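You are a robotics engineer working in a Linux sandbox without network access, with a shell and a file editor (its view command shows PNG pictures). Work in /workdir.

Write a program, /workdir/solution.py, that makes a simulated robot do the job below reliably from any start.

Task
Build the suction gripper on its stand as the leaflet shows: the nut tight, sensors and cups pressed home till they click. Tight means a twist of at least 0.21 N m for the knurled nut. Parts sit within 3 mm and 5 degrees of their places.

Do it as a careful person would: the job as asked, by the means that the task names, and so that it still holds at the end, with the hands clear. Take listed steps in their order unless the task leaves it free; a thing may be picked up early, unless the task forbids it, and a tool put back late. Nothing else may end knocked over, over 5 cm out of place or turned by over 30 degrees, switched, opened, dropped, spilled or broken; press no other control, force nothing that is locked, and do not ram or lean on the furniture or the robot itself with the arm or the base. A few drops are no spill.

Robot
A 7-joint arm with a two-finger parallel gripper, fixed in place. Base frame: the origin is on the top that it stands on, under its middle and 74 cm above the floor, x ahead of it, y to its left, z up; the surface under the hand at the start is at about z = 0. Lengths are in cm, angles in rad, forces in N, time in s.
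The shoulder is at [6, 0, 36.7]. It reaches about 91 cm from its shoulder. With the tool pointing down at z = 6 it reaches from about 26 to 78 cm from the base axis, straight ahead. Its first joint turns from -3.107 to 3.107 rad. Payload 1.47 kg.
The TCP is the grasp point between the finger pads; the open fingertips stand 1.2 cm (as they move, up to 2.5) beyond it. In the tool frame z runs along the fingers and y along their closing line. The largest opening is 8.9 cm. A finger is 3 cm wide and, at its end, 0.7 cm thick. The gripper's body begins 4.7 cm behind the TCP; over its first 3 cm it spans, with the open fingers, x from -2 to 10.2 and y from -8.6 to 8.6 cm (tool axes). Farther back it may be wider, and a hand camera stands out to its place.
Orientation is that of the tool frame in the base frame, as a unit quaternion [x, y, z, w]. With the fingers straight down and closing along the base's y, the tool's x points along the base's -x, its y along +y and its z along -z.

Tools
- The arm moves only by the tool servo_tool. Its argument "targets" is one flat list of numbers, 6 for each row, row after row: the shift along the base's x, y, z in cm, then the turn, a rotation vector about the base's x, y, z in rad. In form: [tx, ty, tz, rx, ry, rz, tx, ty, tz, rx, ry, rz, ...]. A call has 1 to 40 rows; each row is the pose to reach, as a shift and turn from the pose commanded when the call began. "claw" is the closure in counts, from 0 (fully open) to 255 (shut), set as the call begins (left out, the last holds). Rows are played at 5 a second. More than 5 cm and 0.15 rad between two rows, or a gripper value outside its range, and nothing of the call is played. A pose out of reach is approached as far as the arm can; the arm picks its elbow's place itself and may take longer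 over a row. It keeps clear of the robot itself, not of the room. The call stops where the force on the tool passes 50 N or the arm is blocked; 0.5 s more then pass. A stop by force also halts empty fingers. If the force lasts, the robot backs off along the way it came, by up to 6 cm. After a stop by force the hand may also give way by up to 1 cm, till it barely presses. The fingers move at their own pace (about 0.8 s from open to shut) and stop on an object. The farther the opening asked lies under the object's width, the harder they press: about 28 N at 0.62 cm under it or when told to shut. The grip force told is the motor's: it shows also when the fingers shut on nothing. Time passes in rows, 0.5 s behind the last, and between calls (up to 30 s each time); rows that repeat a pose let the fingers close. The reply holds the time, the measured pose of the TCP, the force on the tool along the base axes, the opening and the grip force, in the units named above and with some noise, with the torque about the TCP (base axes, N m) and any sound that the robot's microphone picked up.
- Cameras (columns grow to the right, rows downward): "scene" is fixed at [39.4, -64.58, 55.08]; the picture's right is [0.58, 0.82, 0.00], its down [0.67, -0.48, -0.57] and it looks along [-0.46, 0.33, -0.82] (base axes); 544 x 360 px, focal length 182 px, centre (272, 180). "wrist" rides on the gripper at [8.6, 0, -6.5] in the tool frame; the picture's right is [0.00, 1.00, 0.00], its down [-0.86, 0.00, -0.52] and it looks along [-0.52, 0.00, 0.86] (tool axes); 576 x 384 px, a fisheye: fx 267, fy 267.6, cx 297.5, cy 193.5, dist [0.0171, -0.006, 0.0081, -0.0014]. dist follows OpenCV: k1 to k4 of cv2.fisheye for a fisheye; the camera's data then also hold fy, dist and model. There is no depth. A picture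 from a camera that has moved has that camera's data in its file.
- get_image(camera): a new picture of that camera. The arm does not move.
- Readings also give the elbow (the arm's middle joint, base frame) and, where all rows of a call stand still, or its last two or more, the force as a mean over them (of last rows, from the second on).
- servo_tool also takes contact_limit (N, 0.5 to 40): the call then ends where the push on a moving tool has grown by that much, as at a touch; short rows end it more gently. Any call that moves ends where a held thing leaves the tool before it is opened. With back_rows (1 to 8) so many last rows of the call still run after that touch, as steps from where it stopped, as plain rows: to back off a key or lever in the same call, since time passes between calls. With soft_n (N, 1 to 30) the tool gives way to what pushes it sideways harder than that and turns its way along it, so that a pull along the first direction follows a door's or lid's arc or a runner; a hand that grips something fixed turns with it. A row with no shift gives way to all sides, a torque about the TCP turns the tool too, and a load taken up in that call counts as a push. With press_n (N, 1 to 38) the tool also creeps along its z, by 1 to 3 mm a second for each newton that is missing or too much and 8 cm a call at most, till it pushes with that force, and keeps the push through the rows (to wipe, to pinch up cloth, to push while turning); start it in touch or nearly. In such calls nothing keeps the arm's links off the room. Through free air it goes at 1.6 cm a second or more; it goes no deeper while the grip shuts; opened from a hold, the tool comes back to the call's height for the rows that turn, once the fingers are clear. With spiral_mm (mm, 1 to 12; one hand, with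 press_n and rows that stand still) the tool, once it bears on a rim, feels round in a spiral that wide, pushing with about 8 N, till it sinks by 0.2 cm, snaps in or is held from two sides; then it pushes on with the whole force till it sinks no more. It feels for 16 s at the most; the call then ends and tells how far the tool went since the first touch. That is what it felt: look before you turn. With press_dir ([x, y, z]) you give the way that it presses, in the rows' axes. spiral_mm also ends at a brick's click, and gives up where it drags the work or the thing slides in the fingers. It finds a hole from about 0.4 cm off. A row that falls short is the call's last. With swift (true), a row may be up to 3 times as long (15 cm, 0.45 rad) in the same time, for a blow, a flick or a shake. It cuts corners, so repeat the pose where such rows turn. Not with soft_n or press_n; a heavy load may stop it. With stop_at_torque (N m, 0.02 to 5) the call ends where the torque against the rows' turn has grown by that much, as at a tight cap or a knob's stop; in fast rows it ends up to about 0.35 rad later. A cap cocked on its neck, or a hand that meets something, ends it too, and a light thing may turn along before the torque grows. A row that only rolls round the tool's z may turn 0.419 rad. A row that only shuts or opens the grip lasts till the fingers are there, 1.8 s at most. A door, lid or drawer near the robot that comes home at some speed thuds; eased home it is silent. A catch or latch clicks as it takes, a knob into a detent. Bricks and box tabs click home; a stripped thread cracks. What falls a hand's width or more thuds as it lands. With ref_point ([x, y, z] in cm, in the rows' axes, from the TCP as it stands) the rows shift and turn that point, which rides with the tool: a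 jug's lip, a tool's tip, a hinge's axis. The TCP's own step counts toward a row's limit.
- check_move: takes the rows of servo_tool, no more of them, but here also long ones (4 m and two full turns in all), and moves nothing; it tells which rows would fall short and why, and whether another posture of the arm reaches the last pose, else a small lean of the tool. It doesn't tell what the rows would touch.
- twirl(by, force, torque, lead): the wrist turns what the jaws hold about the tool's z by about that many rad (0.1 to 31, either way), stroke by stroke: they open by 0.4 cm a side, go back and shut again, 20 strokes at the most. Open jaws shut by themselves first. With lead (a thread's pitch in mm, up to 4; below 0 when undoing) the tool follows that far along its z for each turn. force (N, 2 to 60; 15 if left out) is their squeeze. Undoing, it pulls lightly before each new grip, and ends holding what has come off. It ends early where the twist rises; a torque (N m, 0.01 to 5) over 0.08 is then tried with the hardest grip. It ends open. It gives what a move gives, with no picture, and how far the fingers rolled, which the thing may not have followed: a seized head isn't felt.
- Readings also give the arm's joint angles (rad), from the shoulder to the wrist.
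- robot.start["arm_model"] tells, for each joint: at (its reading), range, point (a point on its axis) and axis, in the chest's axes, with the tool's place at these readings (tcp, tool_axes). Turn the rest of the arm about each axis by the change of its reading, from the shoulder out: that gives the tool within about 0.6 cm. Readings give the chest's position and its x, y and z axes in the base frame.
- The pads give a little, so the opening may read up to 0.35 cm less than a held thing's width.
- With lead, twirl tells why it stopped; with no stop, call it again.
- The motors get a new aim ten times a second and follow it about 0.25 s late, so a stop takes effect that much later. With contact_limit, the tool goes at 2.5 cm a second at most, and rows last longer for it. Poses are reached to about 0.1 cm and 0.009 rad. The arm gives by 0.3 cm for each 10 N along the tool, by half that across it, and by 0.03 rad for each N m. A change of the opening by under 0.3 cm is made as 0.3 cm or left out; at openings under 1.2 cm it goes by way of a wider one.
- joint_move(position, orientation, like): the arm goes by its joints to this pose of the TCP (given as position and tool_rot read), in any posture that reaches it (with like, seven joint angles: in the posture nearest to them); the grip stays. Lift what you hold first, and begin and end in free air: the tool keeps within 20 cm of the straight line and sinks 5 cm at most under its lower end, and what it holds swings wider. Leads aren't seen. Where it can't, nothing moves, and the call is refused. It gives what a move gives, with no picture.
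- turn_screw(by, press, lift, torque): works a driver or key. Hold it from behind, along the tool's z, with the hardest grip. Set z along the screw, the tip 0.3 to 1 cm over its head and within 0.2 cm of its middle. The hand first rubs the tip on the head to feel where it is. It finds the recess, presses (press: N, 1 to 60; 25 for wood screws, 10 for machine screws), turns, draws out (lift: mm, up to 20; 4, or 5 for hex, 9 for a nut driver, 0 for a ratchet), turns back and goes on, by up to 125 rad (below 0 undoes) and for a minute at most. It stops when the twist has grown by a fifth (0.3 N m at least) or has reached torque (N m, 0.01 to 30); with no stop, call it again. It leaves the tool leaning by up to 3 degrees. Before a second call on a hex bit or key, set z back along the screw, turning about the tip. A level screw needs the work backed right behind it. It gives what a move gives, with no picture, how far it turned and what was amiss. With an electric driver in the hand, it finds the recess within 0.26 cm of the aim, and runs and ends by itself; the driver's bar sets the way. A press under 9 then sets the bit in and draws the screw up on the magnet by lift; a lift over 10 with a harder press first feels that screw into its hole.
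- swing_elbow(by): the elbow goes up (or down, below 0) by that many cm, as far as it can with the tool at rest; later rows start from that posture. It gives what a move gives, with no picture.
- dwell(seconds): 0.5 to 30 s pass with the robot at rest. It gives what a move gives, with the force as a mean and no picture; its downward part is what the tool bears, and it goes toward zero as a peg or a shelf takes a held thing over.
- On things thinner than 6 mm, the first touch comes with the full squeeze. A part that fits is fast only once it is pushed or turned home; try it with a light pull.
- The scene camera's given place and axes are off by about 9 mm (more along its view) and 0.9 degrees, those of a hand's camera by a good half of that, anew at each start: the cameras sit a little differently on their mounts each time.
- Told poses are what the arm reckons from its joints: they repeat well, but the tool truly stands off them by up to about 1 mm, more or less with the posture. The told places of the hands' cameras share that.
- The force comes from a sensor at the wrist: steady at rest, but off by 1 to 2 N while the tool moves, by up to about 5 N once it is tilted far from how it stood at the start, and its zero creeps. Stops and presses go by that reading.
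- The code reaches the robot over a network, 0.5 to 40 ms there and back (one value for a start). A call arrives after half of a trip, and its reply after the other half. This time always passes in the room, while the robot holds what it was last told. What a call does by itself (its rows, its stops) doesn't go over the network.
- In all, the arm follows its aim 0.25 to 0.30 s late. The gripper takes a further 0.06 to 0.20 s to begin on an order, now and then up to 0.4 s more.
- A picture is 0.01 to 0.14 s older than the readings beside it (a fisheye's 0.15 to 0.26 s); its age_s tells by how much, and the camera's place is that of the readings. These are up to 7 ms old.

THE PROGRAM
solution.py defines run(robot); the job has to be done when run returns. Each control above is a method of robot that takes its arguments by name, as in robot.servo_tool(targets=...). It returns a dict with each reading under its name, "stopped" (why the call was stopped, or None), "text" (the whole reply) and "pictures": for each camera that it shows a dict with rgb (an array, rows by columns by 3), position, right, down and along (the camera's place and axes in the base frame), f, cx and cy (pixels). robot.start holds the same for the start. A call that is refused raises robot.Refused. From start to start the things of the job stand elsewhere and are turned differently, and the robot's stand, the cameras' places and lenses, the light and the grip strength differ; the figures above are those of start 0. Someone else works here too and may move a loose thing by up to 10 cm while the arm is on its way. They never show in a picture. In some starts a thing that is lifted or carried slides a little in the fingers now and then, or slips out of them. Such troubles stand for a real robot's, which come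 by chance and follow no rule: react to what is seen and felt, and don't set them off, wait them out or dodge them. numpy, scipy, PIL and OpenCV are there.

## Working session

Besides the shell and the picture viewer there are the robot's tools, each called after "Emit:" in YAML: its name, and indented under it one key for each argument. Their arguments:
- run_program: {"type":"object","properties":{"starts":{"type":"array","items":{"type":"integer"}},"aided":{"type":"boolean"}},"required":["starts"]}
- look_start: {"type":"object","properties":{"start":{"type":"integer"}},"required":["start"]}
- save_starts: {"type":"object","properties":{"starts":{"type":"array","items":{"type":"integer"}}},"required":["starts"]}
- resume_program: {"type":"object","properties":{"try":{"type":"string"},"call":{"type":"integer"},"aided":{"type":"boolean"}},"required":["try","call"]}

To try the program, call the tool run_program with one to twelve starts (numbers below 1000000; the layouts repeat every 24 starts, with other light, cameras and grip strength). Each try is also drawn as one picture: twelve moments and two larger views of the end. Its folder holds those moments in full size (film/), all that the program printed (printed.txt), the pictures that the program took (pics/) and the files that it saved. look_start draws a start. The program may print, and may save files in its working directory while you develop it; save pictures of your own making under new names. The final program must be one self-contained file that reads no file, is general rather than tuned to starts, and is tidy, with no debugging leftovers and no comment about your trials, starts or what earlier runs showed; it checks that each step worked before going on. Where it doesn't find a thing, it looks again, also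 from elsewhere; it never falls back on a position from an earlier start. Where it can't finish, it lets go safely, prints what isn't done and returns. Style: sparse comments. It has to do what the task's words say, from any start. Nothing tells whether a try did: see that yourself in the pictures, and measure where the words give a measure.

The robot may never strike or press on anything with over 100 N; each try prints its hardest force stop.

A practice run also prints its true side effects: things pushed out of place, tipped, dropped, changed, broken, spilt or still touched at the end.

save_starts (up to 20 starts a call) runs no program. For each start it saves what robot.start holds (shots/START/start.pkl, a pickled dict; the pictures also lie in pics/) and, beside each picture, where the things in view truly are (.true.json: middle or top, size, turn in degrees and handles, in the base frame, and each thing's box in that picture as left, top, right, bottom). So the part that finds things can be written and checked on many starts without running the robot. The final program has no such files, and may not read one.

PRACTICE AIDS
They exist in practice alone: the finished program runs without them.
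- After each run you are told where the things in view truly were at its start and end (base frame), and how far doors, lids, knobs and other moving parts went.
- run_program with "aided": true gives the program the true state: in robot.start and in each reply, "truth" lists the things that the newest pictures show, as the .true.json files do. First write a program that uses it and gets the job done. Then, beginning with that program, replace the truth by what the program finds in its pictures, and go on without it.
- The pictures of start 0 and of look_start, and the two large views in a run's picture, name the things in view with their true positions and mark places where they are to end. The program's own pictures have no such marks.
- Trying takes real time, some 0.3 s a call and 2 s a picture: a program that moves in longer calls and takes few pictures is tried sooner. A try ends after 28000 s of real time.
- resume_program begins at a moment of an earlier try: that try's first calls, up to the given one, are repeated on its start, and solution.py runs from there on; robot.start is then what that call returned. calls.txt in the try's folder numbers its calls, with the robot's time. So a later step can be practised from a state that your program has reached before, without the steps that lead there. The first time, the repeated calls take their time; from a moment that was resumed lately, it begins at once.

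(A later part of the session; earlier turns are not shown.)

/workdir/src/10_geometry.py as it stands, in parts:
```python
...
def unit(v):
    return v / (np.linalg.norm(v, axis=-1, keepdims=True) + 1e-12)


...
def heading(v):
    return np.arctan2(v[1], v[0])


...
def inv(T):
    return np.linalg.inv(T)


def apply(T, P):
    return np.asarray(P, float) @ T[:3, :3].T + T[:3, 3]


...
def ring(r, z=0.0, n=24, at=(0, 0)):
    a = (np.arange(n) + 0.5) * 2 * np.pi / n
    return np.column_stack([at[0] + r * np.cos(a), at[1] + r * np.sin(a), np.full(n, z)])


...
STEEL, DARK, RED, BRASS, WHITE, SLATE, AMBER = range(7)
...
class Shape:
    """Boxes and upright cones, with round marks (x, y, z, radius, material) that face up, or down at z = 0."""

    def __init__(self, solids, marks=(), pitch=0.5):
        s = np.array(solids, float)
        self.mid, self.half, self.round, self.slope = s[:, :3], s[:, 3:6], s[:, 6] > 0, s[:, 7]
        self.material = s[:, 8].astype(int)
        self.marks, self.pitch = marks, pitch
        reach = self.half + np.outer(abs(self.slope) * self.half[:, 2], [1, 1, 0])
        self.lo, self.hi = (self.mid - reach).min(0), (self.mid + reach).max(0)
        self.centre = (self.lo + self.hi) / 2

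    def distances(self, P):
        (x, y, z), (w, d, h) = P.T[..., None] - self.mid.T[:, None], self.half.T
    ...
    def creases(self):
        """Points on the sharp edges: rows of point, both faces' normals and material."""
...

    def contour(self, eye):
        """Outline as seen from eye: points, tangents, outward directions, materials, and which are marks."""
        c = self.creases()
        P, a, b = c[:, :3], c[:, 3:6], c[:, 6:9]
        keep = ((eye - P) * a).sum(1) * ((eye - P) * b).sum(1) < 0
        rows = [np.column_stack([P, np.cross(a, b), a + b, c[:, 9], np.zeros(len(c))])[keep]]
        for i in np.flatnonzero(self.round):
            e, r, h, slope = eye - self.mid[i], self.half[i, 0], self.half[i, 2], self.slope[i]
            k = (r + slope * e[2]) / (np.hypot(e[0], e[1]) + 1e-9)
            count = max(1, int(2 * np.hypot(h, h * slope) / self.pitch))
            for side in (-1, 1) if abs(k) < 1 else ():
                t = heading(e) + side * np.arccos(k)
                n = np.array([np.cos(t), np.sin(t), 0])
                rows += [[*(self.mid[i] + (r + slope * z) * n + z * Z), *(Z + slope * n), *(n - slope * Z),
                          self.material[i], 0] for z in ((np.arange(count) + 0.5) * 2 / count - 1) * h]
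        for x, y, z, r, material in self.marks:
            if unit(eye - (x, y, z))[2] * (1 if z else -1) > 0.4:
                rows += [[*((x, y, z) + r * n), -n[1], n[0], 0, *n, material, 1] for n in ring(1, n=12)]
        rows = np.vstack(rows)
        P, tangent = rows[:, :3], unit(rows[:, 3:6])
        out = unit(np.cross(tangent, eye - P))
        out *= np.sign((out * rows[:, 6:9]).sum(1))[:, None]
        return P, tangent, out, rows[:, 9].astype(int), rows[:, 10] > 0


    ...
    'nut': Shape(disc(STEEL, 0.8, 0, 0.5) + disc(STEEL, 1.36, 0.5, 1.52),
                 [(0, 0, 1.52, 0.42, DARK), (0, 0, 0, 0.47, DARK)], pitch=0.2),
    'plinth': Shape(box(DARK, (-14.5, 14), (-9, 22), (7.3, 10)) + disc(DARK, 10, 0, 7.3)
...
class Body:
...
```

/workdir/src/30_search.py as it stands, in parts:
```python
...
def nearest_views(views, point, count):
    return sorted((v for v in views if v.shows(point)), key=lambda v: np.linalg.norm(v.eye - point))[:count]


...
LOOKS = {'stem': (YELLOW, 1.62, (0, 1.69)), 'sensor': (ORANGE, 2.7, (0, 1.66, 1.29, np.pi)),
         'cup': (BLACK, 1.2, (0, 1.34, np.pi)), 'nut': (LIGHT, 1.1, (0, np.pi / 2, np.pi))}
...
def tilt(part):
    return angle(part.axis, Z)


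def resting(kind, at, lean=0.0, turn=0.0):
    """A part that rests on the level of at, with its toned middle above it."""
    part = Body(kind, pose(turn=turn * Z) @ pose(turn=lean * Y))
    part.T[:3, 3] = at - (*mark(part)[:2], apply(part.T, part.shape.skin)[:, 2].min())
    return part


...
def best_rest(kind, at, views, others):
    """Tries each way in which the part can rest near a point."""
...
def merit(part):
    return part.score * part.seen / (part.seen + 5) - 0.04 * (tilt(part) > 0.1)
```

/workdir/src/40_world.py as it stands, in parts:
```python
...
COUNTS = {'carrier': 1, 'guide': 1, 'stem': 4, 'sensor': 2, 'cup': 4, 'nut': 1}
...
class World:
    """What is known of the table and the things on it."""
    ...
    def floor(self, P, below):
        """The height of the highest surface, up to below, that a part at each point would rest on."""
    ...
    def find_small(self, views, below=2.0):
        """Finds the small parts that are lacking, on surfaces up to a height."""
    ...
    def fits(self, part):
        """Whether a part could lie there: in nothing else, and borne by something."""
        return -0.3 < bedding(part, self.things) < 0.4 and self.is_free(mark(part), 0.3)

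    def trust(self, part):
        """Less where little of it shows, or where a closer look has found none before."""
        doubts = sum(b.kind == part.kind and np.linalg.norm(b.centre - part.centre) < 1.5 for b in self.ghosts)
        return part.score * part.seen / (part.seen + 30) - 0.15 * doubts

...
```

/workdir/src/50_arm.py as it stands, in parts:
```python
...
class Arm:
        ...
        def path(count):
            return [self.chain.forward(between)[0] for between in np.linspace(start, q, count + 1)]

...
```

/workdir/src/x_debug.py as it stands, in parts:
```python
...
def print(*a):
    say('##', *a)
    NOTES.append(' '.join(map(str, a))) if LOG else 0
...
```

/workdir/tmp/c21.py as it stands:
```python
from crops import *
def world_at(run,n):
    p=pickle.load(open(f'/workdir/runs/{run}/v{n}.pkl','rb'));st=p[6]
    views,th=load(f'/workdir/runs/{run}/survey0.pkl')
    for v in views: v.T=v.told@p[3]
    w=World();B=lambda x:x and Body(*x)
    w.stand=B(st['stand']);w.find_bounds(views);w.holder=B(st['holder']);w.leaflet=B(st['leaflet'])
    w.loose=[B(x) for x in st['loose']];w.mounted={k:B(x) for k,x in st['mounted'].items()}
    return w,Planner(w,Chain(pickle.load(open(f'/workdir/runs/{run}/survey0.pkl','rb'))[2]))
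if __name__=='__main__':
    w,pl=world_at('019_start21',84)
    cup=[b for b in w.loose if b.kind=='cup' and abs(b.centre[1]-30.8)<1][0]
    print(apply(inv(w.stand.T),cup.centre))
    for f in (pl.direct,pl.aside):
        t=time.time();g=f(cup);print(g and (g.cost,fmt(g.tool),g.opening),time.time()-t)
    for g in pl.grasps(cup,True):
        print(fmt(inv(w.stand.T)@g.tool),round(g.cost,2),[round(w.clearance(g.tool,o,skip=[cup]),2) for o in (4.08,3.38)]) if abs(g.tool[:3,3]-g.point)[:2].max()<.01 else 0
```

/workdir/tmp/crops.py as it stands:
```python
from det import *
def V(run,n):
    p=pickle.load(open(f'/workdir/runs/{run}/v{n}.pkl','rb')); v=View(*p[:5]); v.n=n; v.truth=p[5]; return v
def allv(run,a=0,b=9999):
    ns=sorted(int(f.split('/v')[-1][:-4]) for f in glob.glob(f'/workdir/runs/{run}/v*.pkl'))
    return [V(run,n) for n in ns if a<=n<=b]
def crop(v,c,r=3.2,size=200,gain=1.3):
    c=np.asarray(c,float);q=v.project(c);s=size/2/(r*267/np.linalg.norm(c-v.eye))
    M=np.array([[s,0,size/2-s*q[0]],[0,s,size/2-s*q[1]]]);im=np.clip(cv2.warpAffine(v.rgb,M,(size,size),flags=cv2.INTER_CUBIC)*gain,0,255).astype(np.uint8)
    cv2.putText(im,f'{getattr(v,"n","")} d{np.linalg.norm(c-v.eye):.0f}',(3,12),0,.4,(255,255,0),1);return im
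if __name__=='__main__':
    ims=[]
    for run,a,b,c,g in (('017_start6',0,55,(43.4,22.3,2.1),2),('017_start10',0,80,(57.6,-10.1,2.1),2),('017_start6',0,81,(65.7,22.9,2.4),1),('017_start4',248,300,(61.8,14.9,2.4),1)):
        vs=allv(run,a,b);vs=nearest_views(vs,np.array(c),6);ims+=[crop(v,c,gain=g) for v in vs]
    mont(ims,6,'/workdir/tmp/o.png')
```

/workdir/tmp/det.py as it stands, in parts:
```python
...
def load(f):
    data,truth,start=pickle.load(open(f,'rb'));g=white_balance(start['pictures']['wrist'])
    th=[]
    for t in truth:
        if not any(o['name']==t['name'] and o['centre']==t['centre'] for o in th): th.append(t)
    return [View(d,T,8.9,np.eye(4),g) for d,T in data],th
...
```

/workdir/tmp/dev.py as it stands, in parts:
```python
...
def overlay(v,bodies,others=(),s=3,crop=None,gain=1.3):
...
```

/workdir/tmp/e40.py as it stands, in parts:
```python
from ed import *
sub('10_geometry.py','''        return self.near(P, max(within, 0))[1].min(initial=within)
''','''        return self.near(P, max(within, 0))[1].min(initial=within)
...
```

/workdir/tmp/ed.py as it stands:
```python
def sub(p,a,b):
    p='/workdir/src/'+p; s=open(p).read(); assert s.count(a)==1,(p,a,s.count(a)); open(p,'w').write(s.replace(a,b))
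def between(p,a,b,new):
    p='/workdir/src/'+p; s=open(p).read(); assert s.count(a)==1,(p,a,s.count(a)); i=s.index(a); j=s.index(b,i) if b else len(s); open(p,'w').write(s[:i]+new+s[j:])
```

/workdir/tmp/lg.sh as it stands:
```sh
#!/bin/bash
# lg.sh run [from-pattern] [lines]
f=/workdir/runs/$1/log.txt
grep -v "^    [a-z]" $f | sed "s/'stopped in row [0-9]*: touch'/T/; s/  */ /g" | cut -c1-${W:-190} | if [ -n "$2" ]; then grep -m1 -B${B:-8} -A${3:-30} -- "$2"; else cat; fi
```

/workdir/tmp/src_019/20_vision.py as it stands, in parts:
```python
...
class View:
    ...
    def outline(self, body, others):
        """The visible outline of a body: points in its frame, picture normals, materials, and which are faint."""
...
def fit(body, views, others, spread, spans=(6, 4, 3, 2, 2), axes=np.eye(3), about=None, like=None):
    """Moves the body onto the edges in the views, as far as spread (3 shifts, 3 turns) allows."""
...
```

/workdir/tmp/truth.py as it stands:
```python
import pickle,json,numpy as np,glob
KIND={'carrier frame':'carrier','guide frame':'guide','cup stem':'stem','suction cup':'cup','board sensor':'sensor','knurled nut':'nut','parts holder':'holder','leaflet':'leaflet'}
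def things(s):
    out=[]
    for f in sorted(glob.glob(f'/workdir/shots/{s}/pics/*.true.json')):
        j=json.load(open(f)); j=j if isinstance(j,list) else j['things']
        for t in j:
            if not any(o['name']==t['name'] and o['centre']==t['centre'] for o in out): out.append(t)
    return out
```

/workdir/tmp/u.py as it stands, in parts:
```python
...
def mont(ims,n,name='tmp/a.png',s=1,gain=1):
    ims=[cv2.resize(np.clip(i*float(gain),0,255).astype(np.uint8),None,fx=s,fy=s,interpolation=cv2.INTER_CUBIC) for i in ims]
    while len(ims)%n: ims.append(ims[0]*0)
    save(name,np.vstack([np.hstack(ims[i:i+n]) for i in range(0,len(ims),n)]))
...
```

```bash
cd /workdir; F='elbow\|out of reach, app\|\[T\]\|put down\|posture\|detour'; W=170 B=1 tmp/lg.sh 033_start104 "nut slipped out (test" 400 | grep -v "$F" | cut -c1-110 | head -24; echo; W=170 B=1 tmp/lg.sh 033_start102 "guide slipped out (test" 400 | grep -v "$F" | cut -c1-130 | head -30; echo;  W=170 B=1 tmp/lg.sh 033_start100 "nut slipped out (test" 400 | grep -v "$F" | cut -c1-130| head -26
```

```text
 | drop [48. 13.1 17.4] [-0.1 -3.4 0. ]
## the nut slipped out (test); trying again
world@421 stand [48.13 16.5 0.01] yaw -0.1 tilt 0 mount [0.09 0.37 0.06] extent [-58. 60. -41. 37.] leaflet 0.
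 take nut [86.06 10.27 1.54] yaw 180.0 tilt 180 by [85.78 10.39 3.01] yaw -22.7 tilt 140 open 4.2 cost 13.41 l
 doubt@425 0.00 64
## the nut is not where it was; trying again
world@476 stand [48.13 16.5 0.01] yaw -0.1 tilt 0 mount [0.09 0.37 0.06] extent [-58. 60. -41. 37.] leaflet 0.
 take nut [47.81 18.48 5.03] yaw 102.9 tilt 90 by [47.6 20.05 9.18] yaw -179.0 tilt 160 open 0.0 cost 0.33 leg
 doubt@482 0.54 38
## the nut is not where it was; trying again
world@500 stand [48.13 16.5 0.01] yaw -0.1 tilt 0 mount [0.09 0.37 0.06] extent [-58. 60. -41. 37.] leaflet 0.
 take nut [37.7 5.72 1.32] yaw -55.1 tilt 90 by [39.06 3.78 3.03] yaw -55.1 tilt 146 open 4.2 cost 3.89 legs 2
 doubt@504 0.27 64
## the nut is not where it was; trying again
world@521 stand [48.13 16.5 0.01] yaw -0.1 tilt 0 mount [0.09 0.37 0.06] extent [-58. 60. -41. 37.] leaflet 0.
 take nut [60.42 19.88 1.32] yaw -16.8 tilt 90 by [60.45 19.87 3.19] yaw -16.8 tilt 174 open 3.5 cost 9.37 leg
 doubt@525 0.16 55
## the nut is not where it was; trying again
world@542 stand [48.13 16.5 0.01] yaw -0.1 tilt 0 mount [0.09 0.37 0.06] extent [-58. 60. -41. 37.] leaflet 0.
 take cup [81.8 11.6 1.58] yaw 0.0 tilt 0 by [81.28 11.52 5.19] yaw 8.7 tilt 163 open 4.1 cost 0.91 legs 2 [ 4
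## a nut has moved; trying again
world@607 stand [48.13 16.5 0.01] yaw -0.1 tilt 0 mount [0.09 0.37 0.06] extent [-58. 60. -41. 37.] leaflet 0.
 take nut [53.39 15.66 1.84] yaw -0.5 tilt 90 by [55.76 15.65 3.55] yaw -0.5 tilt 146 open 4.2 cost 4.44 legs 
 doubt@612 0.08 61

 | drop [34.3 26.7 18.8] [-3.7 0.3 0. ]
## the guide slipped out (test); trying again
world@410 stand [37.91 26.44 0.01] yaw 0.1 tilt 0 mount [ 0.15 -0.3 -0.63] extent [-58. 60. -41. 37.] leaflet 0.84 lacking ['stem'
## no stem was found; trying again
world@461 stand [37.91 26.44 0.01] yaw 0.1 tilt 0 mount [ 0.15 -0.3 -0.63] extent [-58. 60. -41. 37.] leaflet 0.86 lacking ['stem'
## no stem was found; trying again
world@513 stand [37.91 26.44 0.01] yaw 0.1 tilt 0 mount [ 0.15 -0.3 -0.63] extent [-58. 60. -41. 37.] leaflet 0.84 lacking ['stem'
## no stem was found; trying again
world@571 stand [37.91 26.44 0.01] yaw 0.1 tilt 0 mount [ 0.15 -0.3 -0.63] extent [-58. 60. -41. 37.] leaflet 0.85 lacking ['stem'
## no stem was found; trying again
world@619 stand [37.91 26.44 0.01] yaw 0.1 tilt 0 mount [ 0.15 -0.3 -0.63] extent [-58. 60. -41. 37.] leaflet 0.86 lacking ['stem'
 take stem [32.14 30.88 7.73] yaw 3.7 tilt 3 by [31.54 30.65 13.49] yaw -10.3 tilt 177 open 2.3 cost 1.03 legs 2 False
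 doubt@624 0.33 63
 seen@630 [31.78 30.93 7.15] yaw 0.0 tilt 0 score 0.31 209 err [-0.3 0. 0.6] T11
 take stem [31.78 30.93 7.15] yaw 0.0 tilt 0 by [30.88 30.85 12.93] yaw 5.2 tilt 180 open 2.3 cost 1.16 legs 2 False
 doubt@634 0.42 53
 seen@640 [31.82 30.96 7.16] yaw 0.0 tilt 0 score 0.33 207 err [-0.3 0.1 0.6] T11
 width 0.81 point [ 0.9 -0.12 1.42]
 learn@646 [-0.02 -0.02 -0. ] 0.18 11 err [-0.3 -0. 0.6] T11
 hold@651 w 0.81 firm [-0.02 0.02 -0.01] [-0. -0.1 0. ] 0.33 23 slid [-0.03 0.04 0.99] [-0. -0.1 0. ] 0.70 32 err [-0.2 -0. 0.7] T
 base moved [0.04 0. 0.04] 0.19 score 0.64 82
 sink short 0.56 off [-0.05 0. ]
 |656 1030.8 [31.01, 22.41, 12.6] F [-0.6, 0.4, 1.9] w 0.81 ['the tool went since the first touch: [-0.4, 0.06, -0.96]', 'stopped 
 sink short -0.38 off [-0.44 0.06]
 confirm stem [ 0.04 -0.03 -0. ] score 0.76 36
 mounted@660 [32.38 22.3 6.27] yaw -1.0 tilt 0 score 0.76 36 err [-0.1 -0.1 -0.1] T0
## no stem was found; trying again
world@691 stand [37.91 26.44 0.01] yaw 0.1 tilt 0 mount [ 0.15 -0.3 -0.63] extent [-58. 60. -41. 37.] leaflet 0.83 lacking []
 take stem [29.02 21.04 -0. ] yaw 0.0 tilt 0 by [29.02 21.04 5.78] yaw 177.4 tilt 180 open 2.3 cost 1.26 legs 2 False
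 doubt@695 0.19 86

 | drop [46.1 20.6 18.5] [-2. -0.7 0. ]
## the nut slipped out (test); trying again
world@641 stand [48.04 21.41 0. ] yaw -0.0 tilt 0 mount [-0.07 0.02 -0.62] extent [-58. 60. -41. 37.] leaflet 0.85 lacking []
 take nut [42.39 35.93 1.33] yaw 59.5 tilt 90 by [42.85 36.69 5.43] yaw 176.0 tilt 180 open 0.0 cost -0.26 legs 2 [42.84 33.69 5.1
 doubt@646 0.39 55
 seen@655 [42.97 37.59 0.46] yaw -89.6 tilt 38 score 0.68 176 err [ 0. 0.2 -0.2] T148
 take nut [42.97 37.59 0.46] yaw -89.6 tilt 38 by [42.96 36.97 5.27] yaw 157.4 tilt 173 open 0.0 cost -0.17 legs 2 [42.96 33.97 4.
 seen@660 [42.9 37.66 0.46] yaw -85.8 tilt 38 score 0.66 54 err [-0. 0.3 -0.2] T148
 stroke [-0. -3. -0.3]
## the nut had to be raked out; trying again
world@708 stand [48.04 21.41 0. ] yaw -0.0 tilt 0 mount [-0.07 0.02 -0.62] extent [-58. 60. -41. 37.] leaflet 0.86 lacking []
 take nut [42.98 34.59 1.33] yaw 87.2 tilt 90 by [44.14 34.99 3.06] yaw -17.8 tilt 146 open 2.9 cost 14.34 legs 2 [61.21 -2.66 3.0
 doubt@712 0.46 60
## the nut is not where it was; trying again
world@779 stand [48.04 21.41 0. ] yaw -0.0 tilt 0 mount [-0.07 0.02 -0.62] extent [-58. 60. -41. 37.] leaflet 0.84 lacking ['nut']
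## no nut was found; trying again
world@836 stand [48.04 21.41 0. ] yaw -0.0 tilt 0 mount [-0.07 0.02 -0.62] extent [-58. 60. -41. 37.] leaflet 0.87 lacking ['nut']
## no nut was found; trying again
world@887 stand [48.04 21.41 0. ] yaw -0.0 tilt 0 mount [-0.07 0.02 -0.62] extent [-58. 60. -41. 37.] leaflet 0.87 lacking ['nut']
## no nut was found; trying again
world@941 stand [48.04 21.41 0. ] yaw -0.0 tilt 0 mount [-0.07 0.02 -0.62] extent [-58. 60. -41. 37.] leaflet 0.83 lacking ['nut']
## no nut was found; trying again
world@998 stand [48.04 21.41 0. ] yaw -0.0 tilt 0 mount [-0.07 0.02 -0.62] extent [-58. 60. -41. 37.] leaflet 0.87 lacking ['nut']
## no nut was found; trying again
world@1049 stand [48.04 21.41 0. ] yaw -0.0 tilt 0 mount [-0.07 0.02 -0.62] extent [-58. 60. -41. 37.] leaflet 0.87 lacking ['nut'
## no nut was found; trying again
```

```bash
cd /workdir; cat src/20_vision.py; cat tmp/det.py | head -30
```

```text
# ---------------------------------------------------------------- pictures

TABLE_BLUE = np.array([70, 100, 145])
SOLID, BLACK, SCARLET, ORANGE, YELLOW, LIGHT, EDGE, HOLE = range(8)


def ramp(v, zero, one):
    return np.clip((v - zero) / (one - zero), 0, 1)


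def white_balance(picture):
    """The gains that bring the table top to its standard colour."""
    rgb = cv2.blur(np.asarray(picture['rgb'], np.float32), (5, 5)).reshape(-1, 3)
    rgb = rgb[rgb[:, 2] > 50]
    blueness = rgb[:, 2] / (rgb[:, 0] + 1)
    return (TABLE_BLUE / np.median(rgb[blueness > 0.85 * np.percentile(blueness, 95)], 0)).astype(np.float32)


class View:
    """A picture, with the tool's pose and the hand's opening when it was taken."""

    def __init__(self, picture, tool, width, mount, gains):
        self.data, self.tool = picture, tool
        self.rgb = np.asarray(picture['rgb'], np.float32) * gains
        self.told = from_axes(picture['position'], picture['right'], picture['along'])
        self.T = self.told @ mount
        self.hand = Body('hand', tool, hand_shape(round(width, 1), False))

    @cached_property
    def tones(self):
        """How well each pixel fits each tone, from 0 to 1; SOLID is all that is not table."""
        r, g, b = cv2.split(cv2.GaussianBlur(self.rgb, (0, 0), 0.7))
        level, warmth, hue = (r + g + b) / 3, (r - b) / (r + b + 10), (g - b) / np.maximum(r - b, 1)
        solid, warm = ramp(warmth, -0.26, -0.14), ramp(warmth, 0.14, 0.26)
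        return [solid, ramp(warmth, -0.3, -0.2) * ramp(level, 55, 38), warm * ramp(hue, 0.22, 0.12),
                warm * ramp(hue, 0.1, 0.2) * ramp(hue, 0.58, 0.48), warm * ramp(hue, 0.48, 0.58),
                solid * (1 - warm) * ramp(level, 60, 95), ramp(np.hypot(*np.gradient(level)) / np.sqrt(level + 10), 0.1, 0.8),
                ramp(level / (cv2.blur(level, (15, 15)) + 1), 0.9, 0.6)]

    @cached_property
    def grain(self):
        smooth = cv2.blur(self.rgb[100:-100, 100:-100], (1, 3))
        return np.median(np.linalg.norm(smooth[:, 2:] - smooth[:, :-2], axis=2)) / 1.7

    def unhidden(self, bodies):
        """1 where the picture shows neither the hand nor what stands tall of these bodies."""
        mask = np.ones(self.rgb.shape[:2], np.float32)
        for body in [self.hand, *bodies]:
            for P in body.shape.shells():
                P = apply(body.T, P)
                if P[:, 2].max() > 2.5:
                    uv = self.project(P)[(P - self.eye) @ self.T[:3, 2] > 0.5]
                    if len(uv) > 2:
                        cv2.fillConvexPoly(mask, cv2.convexHull(uv.round().astype(np.int32)), 0)
        return cv2.erode(mask, np.ones((5, 5)))

    @property
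    def eye(self):
        return self.T[:3, 3]

    def project(self, P, T=None):
        T, c = self.T if T is None else T, self.data
        q = (P - T[:3, 3]) @ T[:3, :3]
        r = np.hypot(q[..., 0], q[..., 1]) + 1e-9
        if c.get('model') == 'fisheye':
            t = np.arctan2(r, q[..., 2])
            k, t2 = c['dist'], np.minimum(t * t, 2.0)
            scale = t * (1 + t2 * (k[0] + t2 * (k[1] + t2 * (k[2] + t2 * k[3])))) / r
        else:
            scale = 1 / np.maximum(q[..., 2], 1e-3)
        return np.stack([c['cx'] + c['f'] * scale * q[..., 0], c['cy'] + c.get('fy', c['f']) * scale * q[..., 1]], -1)

    def inside(self, uv, border=4):
        c, (h, w) = self.data, self.rgb.shape[:2]
        u, v = uv[..., 0], uv[..., 1]
        ok = (u > border) & (u < w - 1 - border) & (v > border) & (v < h - 1 - border)
        if c.get('model') == 'fisheye':
            ok &= np.hypot(u - c['cx'], v - c['cy']) < 1.07 * c['f'] - border
        return ok

    def shows(self, point):
        ray = self.eye + np.outer(np.arange(4, 14, 0.5), unit(point - self.eye))
        return self.inside(self.project(point), 12) and self.hand.gap(ray) > 0

    def sample(self, image, uv):
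        return cv2.remap(image, uv.astype(np.float32), None, cv2.INTER_LINEAR)

    def outline(self, body, others):
        """The visible outline of a body: points in its frame, picture normals, materials, and which are faint."""
        P, tangent, out, material, is_mark = body.shape.contour(apply(inv(body.T), self.eye))
        W = apply(body.T, P)
        uv = self.project(W)
        i = np.flatnonzero(self.inside(uv, 6))
        lift = np.where(is_mark[i, None], np.where(P[i, 2:] > 0, 0.14, -0.14) * Z, 0.05 * out[i])
        start = apply(body.T, P[i] + lift)
        ray = unit(start - self.eye)
        distance = np.linalg.norm(start - self.eye, axis=1)[:, None]
        steps = np.hstack([np.minimum(np.arange(4, 14, 0.6) - distance, -1),
                           np.maximum(np.sinh(np.linspace(-2.9, 2.4, 60)) * 1.6, 2 - distance)])
        line = (start[:, None] + steps[..., None] * ray[:, None]).reshape(-1, 3)
        met, own = np.full(steps.shape, -1), np.zeros(steps.shape, bool)
        for other in [self.hand] + [b for b in others if b is not body] + [body]:
            margin = 0 if other is body else 0.2 if other is self.hand else 0.03
            j, d = other.near(line, margin + 0.01)
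            within = d.min(1) < margin
            met.flat[j[within]] = other.shape.material[d.argmin(1)[within]]
            own.flat[j[within]] = other is body or other is self.hand
        first = np.arange(len(i)), (met >= 0).argmax(1)
        faint = (GROUP[met[first]] == GROUP[material[i]]) & ~is_mark[i]
        keep = ((met[first] < 0) | (steps[first] > 0.01)) & ~(faint & own[first]) & (W[i, 2] > -0.3)
        i, faint = i[keep], faint[keep] | (is_mark[i] & (material[i] == DARK) & (body.shape.material == DARK).all())[keep]
        along = unit(self.project(apply(body.T, P[i] + 0.02 * tangent[i])) - uv[i])
        normal = along[:, ::-1] * (1, -1)
        normal *= np.sign(((self.project(apply(body.T, P[i] + 0.02 * out[i])) - uv[i]) * normal).sum(1))[:, None]
        return P[i], normal, material[i], faint

    def find_edges(self, uv, normal, material, faint, span):
        """The likeliest edge across each outline point: its offset in px and its strength."""
        s = np.arange(-2 * span - 3, 2 * span + 4) / 2
        along = normal[:, ::-1] * (1, -1)
        colour = sum(self.sample(self.rgb, (uv + k * along)[:, None] + s[:, None] * normal[:, None])
                     for k in (-1, 0, 1)) / 3
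        drop = colour[:, :-4] - colour[:, 4:]
        step = (drop * CONTRAST[material][:, None]).sum(2)
        either = faint | (material == STEEL)
        step[either] = np.linalg.norm(drop[either], axis=2) / 1.7
        s = s[2:-2]
        peak = (step[:, 1:-1] >= step[:, :-2]) & (step[:, 1:-1] >= step[:, 2:])
        weighed = np.sqrt(np.maximum(step[:, 1:-1], 0)) * peak * np.exp(-0.5 * (s[1:-1] / (0.8 * span)) ** 2)
        k, n = weighed.argmax(1) + 1, np.arange(len(uv))
        a, b, c = step[n, k - 1], step[n, k], step[n, k + 1]
        offset = s[k] + 0.25 * np.clip((a - c) / np.minimum(a - 2 * b + c, -1e-6), -1, 1)
        return offset, np.where(weighed.max(1) > 0, b, 0)


def solve(residuals, spread, weights, scale, start=None):
    """Robust Gauss-Newton; spread is the prior deviation of each unknown from zero."""
    spread = np.asarray(spread, float)
    x = np.zeros(len(spread)) if start is None else np.array(start, float)
    free = np.flatnonzero(spread > 0)
    r = residuals(x)
    J = np.column_stack([(residuals(x + 1e-4 * np.eye(len(x))[k]) - r) / 1e-4 for k in free])
    prior, dx = np.diag(spread[free] ** -2.0), np.zeros(len(free))
    for _ in range(5):
        w = weights / (1 + ((r + J @ dx) / scale) ** 2) ** 2
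        dx = -np.linalg.solve(J.T @ (w[:, None] * J) + prior, J.T @ (w * r) + prior @ x[free])
    x[free] += dx
    return x


class Match:
    """The edges that a view shows along a body's outline."""

    def __init__(self, view, body, others):
        self.view, self.body, self.bias = view, body, 0.0
        self.P, self.normal, self.material, self.faint = view.outline(body, others)
        self.vote = np.where(self.faint, 0.5, 1)

    def search(self, span):
        uv = self.view.project(apply(self.body.T, self.P))
        self.offset, strength = self.view.find_edges(uv + self.bias * self.normal, self.normal, self.material,
                                                     self.faint, span)
        self.found = uv + self.offset[:, None] * self.normal
        self.weight = self.vote * np.clip((strength - 1 - 1.6 * self.view.grain) / np.where(self.faint, 6, 15), 0, 1)

    def misses(self, T, camera=None):
        return ((self.view.project(apply(T, self.P), camera) - self.found) * self.normal).sum(1)

    def again(self, view, body):
        """The same edges, as they were found, in a later view of a held part."""
        later = copy.copy(self)
        later.view, later.body, later.bias, later.vote = view, body, self.offset[:, None], self.weight + 0.01
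        return later


def matches(bodies, views, others):
    found = [Match(view, body, others) for body in bodies for view in views]
    return [m for m in found if len(m.P) >= 6]


def nudged(T, x, about, axes=np.eye(3)):
    """T after a shift x[:3] and a turn x[3:] about a point, both in the given axes."""
    return pose(about + axes @ x[:3], axes @ x[3:]) @ pose(-about) @ T


def support(found):
    """The share of the outline that lies on an edge of the right kind."""
    for m in found:
        m.search(2)
    hits = sum((m.weight / (1 + (m.offset / 0.8) ** 4)).sum() for m in found)
    return hits / sum(m.vote.sum() for m in found) if found else 0.0


def fit(body, views, others, spread, spans=(6, 4, 3, 2, 2), axes=np.eye(3), about=None, like=None):
    """Moves the body onto the edges in the views, as far as spread (3 shifts, 3 turns) allows."""
    T0, x, found = body.T, np.zeros(6), []
    about = body.centre if about is None else about
    for k, span in enumerate(spans):
        if k in (0, len(spans) - 2):
            found = [like.again(view, body) for view in views] if like else matches([body], views, others)
        if not found:
            break
        for m in found:
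            m.search(span)
        x = solve(lambda x: np.concatenate([m.misses(nudged(T0, x, about, axes)) for m in found]), spread,
                  np.concatenate([m.weight for m in found]), span / 2, x)
        body.T = nudged(T0, x, about, axes)
    body.score, body.seen = support(found), sum(len(m.P) for m in found)
    return body


def calibrate(bodies, views, others, mount, spans=(8, 6, 4, 3, 2, 2)):
    """Fits the camera's true seat on the hand together with bodies that lie on the table."""
    x = np.r_[mount[:3, 3], turn_between(np.eye(4), mount), np.zeros(6 * len(bodies))]
    spread = np.r_[[0.6] * 3, [0.012] * 3, [2, 2, 0.02, 0, 0, 0.2] * len(bodies)]
    starts = [(b.T, b.centre) for b in bodies]

    def place(x):
        return {b: nudged(T, x[6 * k + 6:6 * k + 12], about) for k, (b, (T, about)) in enumerate(zip(bodies, starts))}

    def residuals(x):
        T, seat = place(x), pose(x[:3], x[3:6])
        return np.concatenate([m.misses(T[m.body], m.view.told @ seat) for m in found])

    for k, span in enumerate(spans):
        if k in (0, len(spans) - 3):
            found = matches(bodies, views, others)
        for m in found:
            m.search(span)
        x = solve(residuals, spread, np.concatenate([m.weight for m in found]), span / 2, x)
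        mount = pose(x[:3], x[3:6])
        for view in views:
            view.T = view.told @ mount
        for body, T in place(x).items():
            body.T = T
    return mount
from dev import *
from truth import KIND
NOLOG=1;_p=print;exec(open('/workdir/src/x_debug.py').read());print=_p
def load(f):
    data,truth,start=pickle.load(open(f,'rb'));g=white_balance(start['pictures']['wrist'])
    th=[]
    for t in truth:
        if not any(o['name']==t['name'] and o['centre']==t['centre'] for o in th): th.append(t)
    return [View(d,T,8.9,np.eye(4),g) for d,T in data],th
def detect(views,th,verbose=True):
    t0=time.time();w=World();w.stand=find_stand(views[:2]);mount=calibrate([w.stand],views,w.things,np.eye(4));w.find_bounds(views);w.find_frames(views);t1=time.time()
    sc=0;mount=calibrate([w.stand,w.holder]+w.loose,views,w.things,mount);t2=time.time()
    w.find_small(views);t3=time.time()
    print('mount',mount[:3,3].round(2),round(sc,2),'times',round(t1-t0,1),round(t2-t1,1),round(t3-t2,1),'leaf',round(w.leaflet.score,2),'holder',round(w.holder.score,2))
    used=set()
    for b in w.loose+[b for b in w.tried if b not in w.loose]:
        c=[(np.linalg.norm(b.centre-t['centre']),i) for i,t in enumerate(th) if KIND.get(t['name'])==b.kind];d,i=min(c) if c else (99,0)
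        ok=b in w.loose and d<.5 and abs(np.degrees(tilt(b))-th[i]['tilt'])<20
        if b in w.loose: used.add(i)
        if verbose or (b in w.loose)!=(d<.5) or (b in w.loose and (not ok or b.score<.6)): print('  ','*' if b in w.loose else ' ',b.kind,b.centre.round(1),'tilt',round(np.degrees(tilt(b))),'score',round(b.score,2),b.seen,'peak',round(getattr(b,'peak',0),2),'err',round(d,2),th[i]['tilt'] if d<2 else '')
    for i,t in enumerate(th):
        if i not in used and KIND.get(t['name']) in COUNTS: print('   MISSED',t['name'],t['centre'],t['tilt'])
    L=[t for t in th if t['name']=='leaflet']
    if L: print('   leaflet',apply(inv(w.leaflet.T),L[0]['centre']).round(1),round(np.degrees(heading(w.leaflet.T[:3,0]))-L[0]['yaw'],1))
    return w
if __name__=='__main__':
    for f in sys.argv[2:]:
        print(f);detect(*load(f),verbose=sys.argv[1]=='v')
```

```bash
cd /workdir/tmp; export OMP_NUM_THREADS=1 OPENBLAS_NUM_THREADS=1; cat > tr.py <<'E'
from crops import *
def track(run,name,a=0,b=99999,near=None):
    last=None;out=[]
    for v in allv(run,a,b):
        for t in v.truth:
            if t['name']==name and (near is None or np.linalg.norm(np.array(t['centre'])-near)<6):
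                k=(tuple(t['centre']),t['tilt'])
                if k!=last: out.append((v.n,*k))
                last=k
    return out
def show(run,c,a,b,k=6,r=3.2,gain=1.3):
    return [crop(v,c,r,gain=gain) for v in nearest_views(allv(run,a,b),np.array(c),k)]
if __name__=='__main__':
    print(track('033_start104','knurled nut',380))
    print(track('033_start100','knurled nut',610,1150))
    print(track('033_start107','knurled nut',300))
E
python3 tr.py
```

```text
[(388, (48.9, -13.4, 0.8), 0), (406, (48.9, -13.4, 0.8), 1), (415, (38.2, 5.3, 1.3), 90)]
[(610, (43.0, 36.9, 1.3), 148), (673, (43.0, 35.4, 1.3), 90), (1100, (42.9, 35.4, 1.3), 90), (1105, (60.0, -4.6, 8.5), 90), (1111, (60.1, -4.1, 1.3), 90), (1137, (60.1, -4.3, 1.4), 90), (1142, (60.2, -4.6, 8.2), 23), (1148, (60.5, -4.6, 0.8), 0)]
[(300, (44.2, 1.0, 10.7), 90), (447, (44.2, 1.1, 10.7), 90), (453, (45.8, 0.1, 10.3), 174), (467, (45.9, 0.1, 10.3), 174), (471, (42.0, 2.8, 13.8), 174), (497, (42.1, 2.5, 10.2), 180)]
```

```bash
cd /workdir/tmp; export OMP_NUM_THREADS=1 OPENBLAS_NUM_THREADS=1; cat > c.py <<'E'
from tr import *
ims=show('033_start104',(38.2,5.3,1.3),500,521)+show('033_start100',(43,35.4,1.3),700,780)+show('033_start107',(45.8,.1,10.3),453,467,4)+[crop(V('033_start107',471),(42,2.8,13.8))]+show('033_start107',(42.1,2.5,10.2),497,570,1)+show('033_start105',(32.1,21.1,5),105,230,6,10)
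mont(ims,6,'/workdir/tmp/o.png')
E
python3 c.py
```

```text
(no output)
```

View /workdir/tmp/o.png

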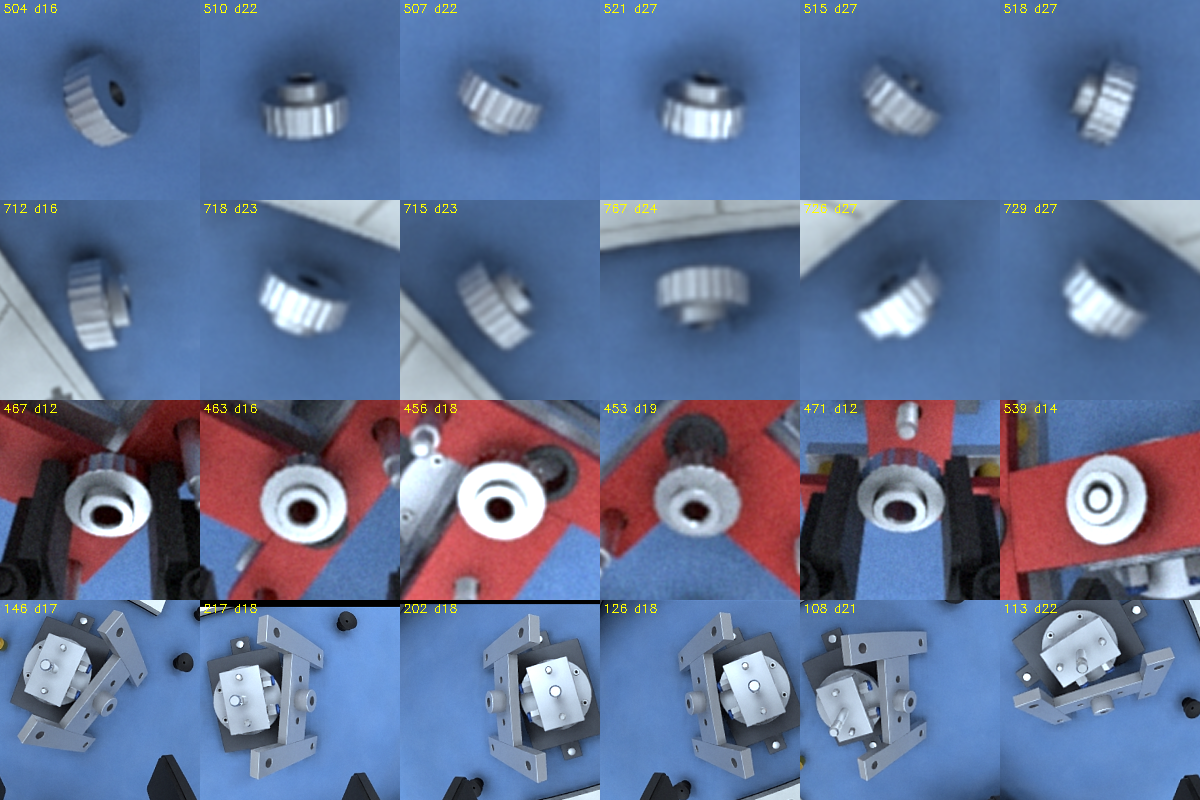

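```bash
cd /workdir/tmp; export OMP_NUM_THREADS=1 OPENBLAS_NUM_THREADS=1; cat > c.py <<'E'
from tr import *
from c21 import world_at
ims=[]
for run,c,a,b,n in (('033_start104',(38.2,5.3,1.3),504,510,504),('033_start104',(38.2,5.3,1.3),511,521,504),('033_start100',(43,35.4,1.3),712,718,712),('033_start100',(43,35.4,1.3),720,735,712),('033_start107',(44.2,1,10.7),433,441,433),('033_start107',(44.2,1,10.7),320,329,433)):
    w,pl=world_at(run,n);w.loose=[x for x in w.loose if x.kind!='nut'];c=np.array(c)
    vs=nearest_views(allv(run,a,b),c,4);out=[]
    at=c*(1,1,0)+(9.38 if c[2]>5 else 0)*Z
    for turn in np.arange(24)*np.pi/12:
        for d in [0*Z,*ring(.35,n=4)]:
            p=fit(resting('nut',at+d,np.pi/2,turn),vs,w.things,(.3,.3,.03,0,0,.2),(4,3,2,2));out.append(p)
    out.sort(key=merit,reverse=True)
    bst=best_rest('nut',at,vs,w.things)
    print(run,len(vs),[(round(p.score,2),round(np.degrees(heading(p.axis))),(p.centre-c).round(1)[:2].tolist()) for p in out[:30:6]],'| best_rest',round(bst.score,2),round(np.degrees(tilt(bst))),round(np.degrees(heading(bst.axis))),(bst.centre-c).round(1))
    ims+=[cv2.resize(overlay(v,[out[0]],w.things,5,(c,int(5*267*2.6/np.linalg.norm(c-v.eye)))),(200,200)) for v in vs[:3]]
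mont(ims,6,'/workdir/tmp/o.png')
E
python3 c.py
```

```text
033_start104 3 [(np.float64(0.45), -109, [0.1, 0.0]), (np.float64(0.36), 72, [-0.1, -0.5]), (np.float64(0.3), 57, [-0.1, -0.2]), (np.float64(0.26), -35, [-0.4, -0.2]), (np.float64(0.26), -134, [0.1, 0.2])] | best_rest 0.39 90 70 [-0.1 -0.4  0. ]
033_start104 3 [(np.float64(0.45), -109, [0.1, 0.0]), (np.float64(0.42), -106, [0.1, -0.0]), (np.float64(0.36), 93, [0.2, -0.3]), (np.float64(0.34), -25, [-0.2, 0.5]), (np.float64(0.31), 32, [-0.2, -0.5])] | best_rest 0.44 90 -106 [0.1 0.  0. ]
033_start100 3 [(np.float64(0.43), 87, [-0.1, -0.1]), (np.float64(0.39), 82, [-0.1, -0.0]), (np.float64(0.29), -99, [0.0, 0.5]), (np.float64(0.29), 169, [0.5, 0.3]), (np.float64(0.28), 148, [0.4, 0.3])] | best_rest 0.43 90 87 [-0.1 -0.1  0. ]
033_start100 4 [(np.float64(0.43), 87, [0.0, -0.1]), (np.float64(0.42), 86, [0.0, -0.1]), (np.float64(0.32), -173, [-0.1, 0.7]), (np.float64(0.31), 117, [0.2, 0.0]), (np.float64(0.31), -174, [0.4, 0.7])] | best_rest 0.43 90 86 [ 0.  -0.1  0. ]
033_start107 3 [(np.float64(0.59), -33, [0.1, -0.1]), (np.float64(0.32), 49, [0.3, -0.6]), (np.float64(0.31), 161, [0.4, -0.1]), (np.float64(0.29), 128, [0.4, -0.3]), (np.float64(0.29), 110, [0.6, -0.6])] | best_rest 0.62 90 -34 [ 0.1 -0.1  0.1]
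033_start107 3 [(np.float64(0.59), -33, [0.1, -0.1]), (np.float64(0.45), 6, [0.1, -0.3]), (np.float64(0.42), -13, [0.1, -0.3]), (np.float64(0.4), -70, [0.4, 0.1]), (np.float64(0.38), -84, [0.5, 0.0])] | best_rest 0.46 90 -19 [ 0.1 -0.2 -0. ]
```

View /workdir/tmp/o.png

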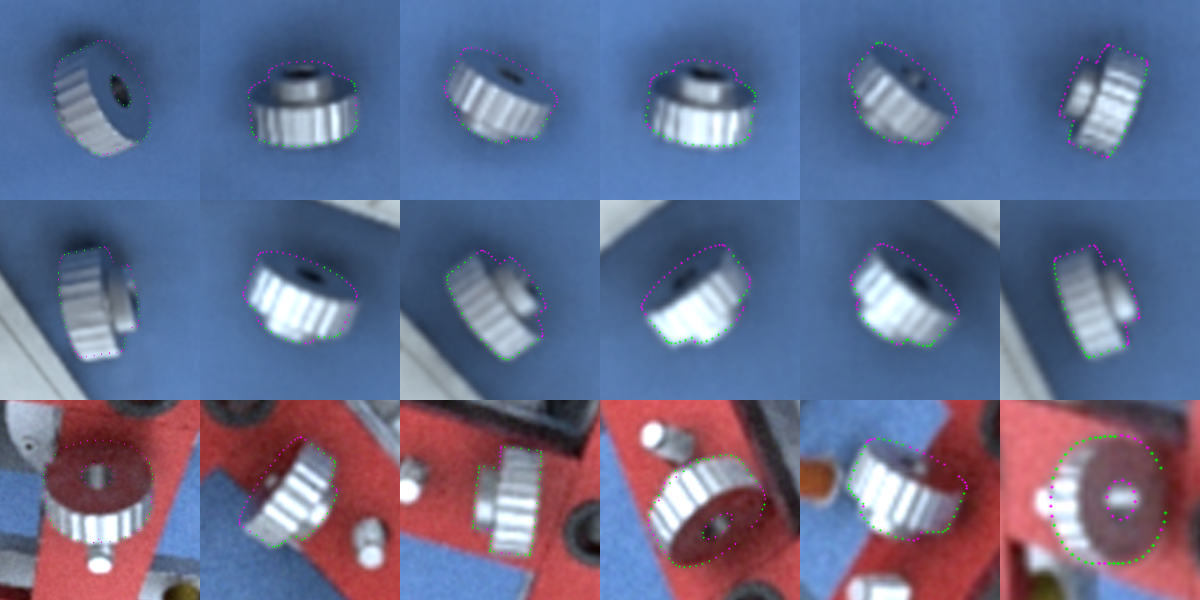

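```bash
cd /workdir/tmp; export OMP_NUM_THREADS=1 OPENBLAS_NUM_THREADS=1; cp -r ../src /tmp/src_before_nut; cat > nutset.py <<'E'
# cases: (run, n of state, centre, tilt, [view numbers])
from tr import *
import os
cases=[]
for d in sorted(glob.glob('/workdir/runs/0[123]*')):
    run=os.path.basename(d)
    if run<'017' or not os.path.exists(d+'/survey0.pkl'): continue
    groups={}
    for f in glob.glob(d+'/v*.pkl'):
        p=pickle.load(open(f,'rb'));n=int(f.split('/v')[-1][:-4])
        if len(p)<7 or not p[6]['leaflet'] or not p[6]['holder'] or p[6]['held']: continue
        for t in p[5]:
            if t['name']=='knurled nut' and not (t['tilt']<3 and t['centre'][2]>9.9 and t['centre'][2]<10.3):
                groups.setdefault((tuple(np.round(np.array(t['centre'])/1.0)),t['tilt']//20),[]).append((n,t['centre'],t['tilt']))
    for k,g in groups.items():
        g.sort();cases.append((run,g[0][1],g[0][2],[x[0] for x in g]))
pickle.dump(cases,open('nutcases.pkl','wb'))
print(len(cases),[(c[0],c[1],c[2],len(c[3])) for c in cases if c[2]>5])
E
python3 nutset.py | cut -c1-2500
```

```text
89 [('019_start16', [49.0, 10.3, 1.3], 90, 4), ('023_start35', [50.2, -20.8, 1.0], 28, 36), ('033_start100', [43.0, 35.4, 1.3], 90, 111), ('033_start100', [43.0, 36.9, 1.3], 148, 16), ('033_start100', [60.1, -4.1, 1.3], 90, 6), ('033_start104', [38.2, 5.3, 1.3], 90, 122), ('033_start107', [44.2, 1.0, 10.7], 90, 41), ('033_start107', [42.1, 2.5, 10.2], 180, 96), ('033_start107', [50.2, -20.8, 1.0], 28, 27), ('033_start107', [45.8, 0.1, 10.3], 174, 4)]
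```

```bash
cd /workdir/tmp; export OMP_NUM_THREADS=1 OPENBLAS_NUM_THREADS=1; cat > nuteval.py <<'E'
from tr import *
cases=pickle.load(open('nutcases.pkl','rb'));rng=np.random.default_rng(0)
def wat(run,n):
    st=pickle.load(open(f'/workdir/runs/{run}/v{n}.pkl','rb'))[6];w=World();B=lambda x:x and Body(*x)
    w.stand,w.holder,w.leaflet=B(st['stand']),B(st['holder']),B(st['leaflet'])
    w.loose=[B(x) for x in st['loose'] if x[0]!='nut'];w.mounted={k:B(x) for k,x in st['mounted'].items() if x[0]!='nut'}
    return w
up=[];res={}
for run,c,tl,ns in cases:
    c=np.array(c)
    for k in range(0,len(ns),12)[:(4 if tl>5 else 1)]:
        vs=nearest_views([V(run,n) for n in ns[k:k+12]],c,4)
        if len(vs)<2: continue
        w=wat(run,ns[k]);at=c*(1,1,0)+rng.normal(size=3)*(.25,.25,0);at=at+w.floor(at,c[2])*Z
        p=best_rest('nut',at,vs,w.things);ok=abs(np.degrees(tilt(p))-tl)<15 and np.linalg.norm(p.centre-c)<.42
        if tl<5 and ok: up.append(merit(p))
        else: res.setdefault((run,tl),[]).append(f"{merit(p):.2f}{'' if ok else '!T%d e%.1f'%(np.degrees(tilt(p)),np.linalg.norm(p.centre-c))}")
for k,v in res.items(): print(k,v)
print('upright',len(up),np.percentile(up,[0,10,50,90]).round(2))
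if len(sys.argv)>1:
  from c21 import world_at
  out=[]
  for run,c,tl,ns in [x for x in cases if x[2]<5][::6]:
    w,pl=world_at(run,ns[0]);vs=allv(run,0,ns[0])[2:14]
    for v in vs: v.T=v.told@pickle.load(open(f'/workdir/runs/{run}/v{ns[0]}.pkl','rb'))[3]
    for k in LOOKS: COUNTS[k]=sum(b.kind==k for b in w.parts)
    COUNTS['nut']+=1;w.tried=[];w.find_small(vs);out.append(max([w.trust(b) for b in w.tried if w.fits(b) or b in w.loose]+[0]))
  print('false',np.round(sorted(out),2))
E
(python3 nuteval.py f > base.txt 2>&1 &) ; sleep 8; cat > e42.py <<'E'
from ed import *
sub('10_geometry.py','''    """Boxes and upright cones, with round marks (x, y, z, radius, material) that face up, or down at z = 0."""

    def __init__(self, solids, marks=(), pitch=0.5):''','''    """Boxes and upright cones, with round marks (x, y, z, radius, material) that face up, or down at z = 0.

    On a shiny shape the creases between two visible faces show as well as the outline."""

    def __init__(self, solids, marks=(), pitch=0.5, shiny=False):''')
sub('10_geometry.py','self.marks, self.pitch = marks, pitch','self.marks, self.pitch, self.shiny = marks, pitch, shiny')
between('10_geometry.py','    def contour(self, eye):','        for i in np.flatnonzero(self.round):','''    def contour(self, eye):
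        """Edges seen from eye: points, tangents, outward directions, materials, and the normals of inner ones."""
        c = self.creases()
        P, a, b = c[:, :3], c[:, 3:6], c[:, 6:9]
        facing = np.array([(unit(eye - P) * n).sum(1) for n in (a, b)])
        inner = (facing.min(0) > 0.2) & self.shiny
        rows = [np.column_stack([P, np.cross(a, b), a + b, c[:, 9], unit(a + b) * inner[:, None]])]
        rows[0] = rows[0][(facing.prod(0) < 0) | inner]
''')
sub('10_geometry.py','self.material[i], 0] for z','self.material[i], 0, 0, 0] for z')
sub('10_geometry.py','''            if unit(eye - (x, y, z))[2] * (1 if z else -1) > 0.4:
                rows += [[*((x, y, z) + r * n), -n[1], n[0], 0, *n, material, 1] for n in ring(1, n=12)]''','''            face = Z if z else -Z
            if unit(eye - (x, y, z)) @ face > 0.4:
                rows += [[*((x, y, z) + r * n), -n[1], n[0], 0, *n, material, *face] for n in ring(1, n=12)]''')
sub('10_geometry.py','out *= np.sign((out * rows[:, 6:9]).sum(1))[:, None]','out *= np.copysign(1, (out * rows[:, 6:9]).sum(1))[:, None]')
sub('10_geometry.py','rows[:, 9].astype(int), rows[:, 10] > 0','rows[:, 9].astype(int), rows[:, 10:]')
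sub('10_geometry.py','(0, 0, 0, 0.47, DARK)], pitch=0.2),','(0, 0, 0, 0.47, DARK)], pitch=0.2, shiny=True),')
sub('20_vision.py','''        P, tangent, out, material, is_mark = body.shape.contour(apply(inv(body.T), self.eye))
        W = apply(body.T, P)
''','''        P, tangent, out, material, face = body.shape.contour(apply(inv(body.T), self.eye))
        W, is_mark = apply(body.T, P), face.any(1)
''')
sub('20_vision.py','''        lift = np.where(is_mark[i, None], np.where(P[i, 2:] > 0, 0.14, -0.14) * Z, 0.05 * out[i])
        start = apply(body.T, P[i] + lift)
''','''        start = apply(body.T, P[i] + np.where(is_mark[i, None], 0.14 * face[i], 0.05 * out[i]))
''')
E
python3 e42.py; time python3 nuteval.py f; sleep 20; echo BASE; cat base.txt
```

```text
('019_start16', 90) ['0.53!T90 e0.7']
('023_start35', 28) ['0.63', '0.66', '0.74']
('033_start100', 90) ['0.51', '0.26!T90 e0.6', '0.31!T90 e0.5', '0.29!T90 e0.8', '0.34']
('033_start100', 148) ['0.73!T32 e0.4', '0.59!T33 e0.4']
('033_start103', 0) ['0.40!T0 e0.4']
('033_start104', 90) ['0.54', '0.51', '0.22', '0.56']
('033_start107', 90) ['0.23!T0 e0.8', '0.25', '0.17!T0 e0.8', '0.28!T90 e0.4']
('033_start107', 180) ['0.29!T0 e0.4', '0.77', '0.76', '0.15!T90 e0.9']
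('033_start107', 28) ['0.61', '0.61']
('033_start107', 174) ['0.48!T0 e0.3']
upright 64 [0.46 0.64 0.72 0.78]
false [0.21 0.24 0.24 0.26 0.27 0.32 0.33 0.34 0.36 0.38 0.45 0.62 0.65 0.66]
BASE
('019_start16', 90) ['0.48!T90 e0.7']
('023_start31', 0) ['0.34!T179 e0.4']
('023_start35', 28) ['0.49', '0.60', '0.71']
('033_start100', 90) ['0.46', '0.26', '0.36!T90 e0.7', '0.32!T90 e0.8', '0.21!T90 e0.5']
('033_start100', 148) ['0.59!T0 e0.5', '0.58!T38 e0.4']
('033_start104', 90) ['0.46', '0.42', '0.23!T0 e0.6', '0.47']
('033_start107', 90) ['0.25!T0 e0.9', '0.28!T90 e0.9', '0.22!T90 e0.9', '0.25!T90 e0.6']
('033_start107', 180) ['0.71', '0.78', '0.74', '0.60!T3 e0.6']
('033_start107', 28) ['0.60', '0.55']
('033_start107', 174) ['0.49!T0 e0.3']
upright 64 [0.42 0.64 0.69 0.76]
false [0.24 0.25 0.25 0.26 0.27 0.32 0.32 0.33 0.34 0.34 0.51 0.58 0.59 0.61]
real	1m54.105s
user	1m53.086s
sys	0m0.504s
```

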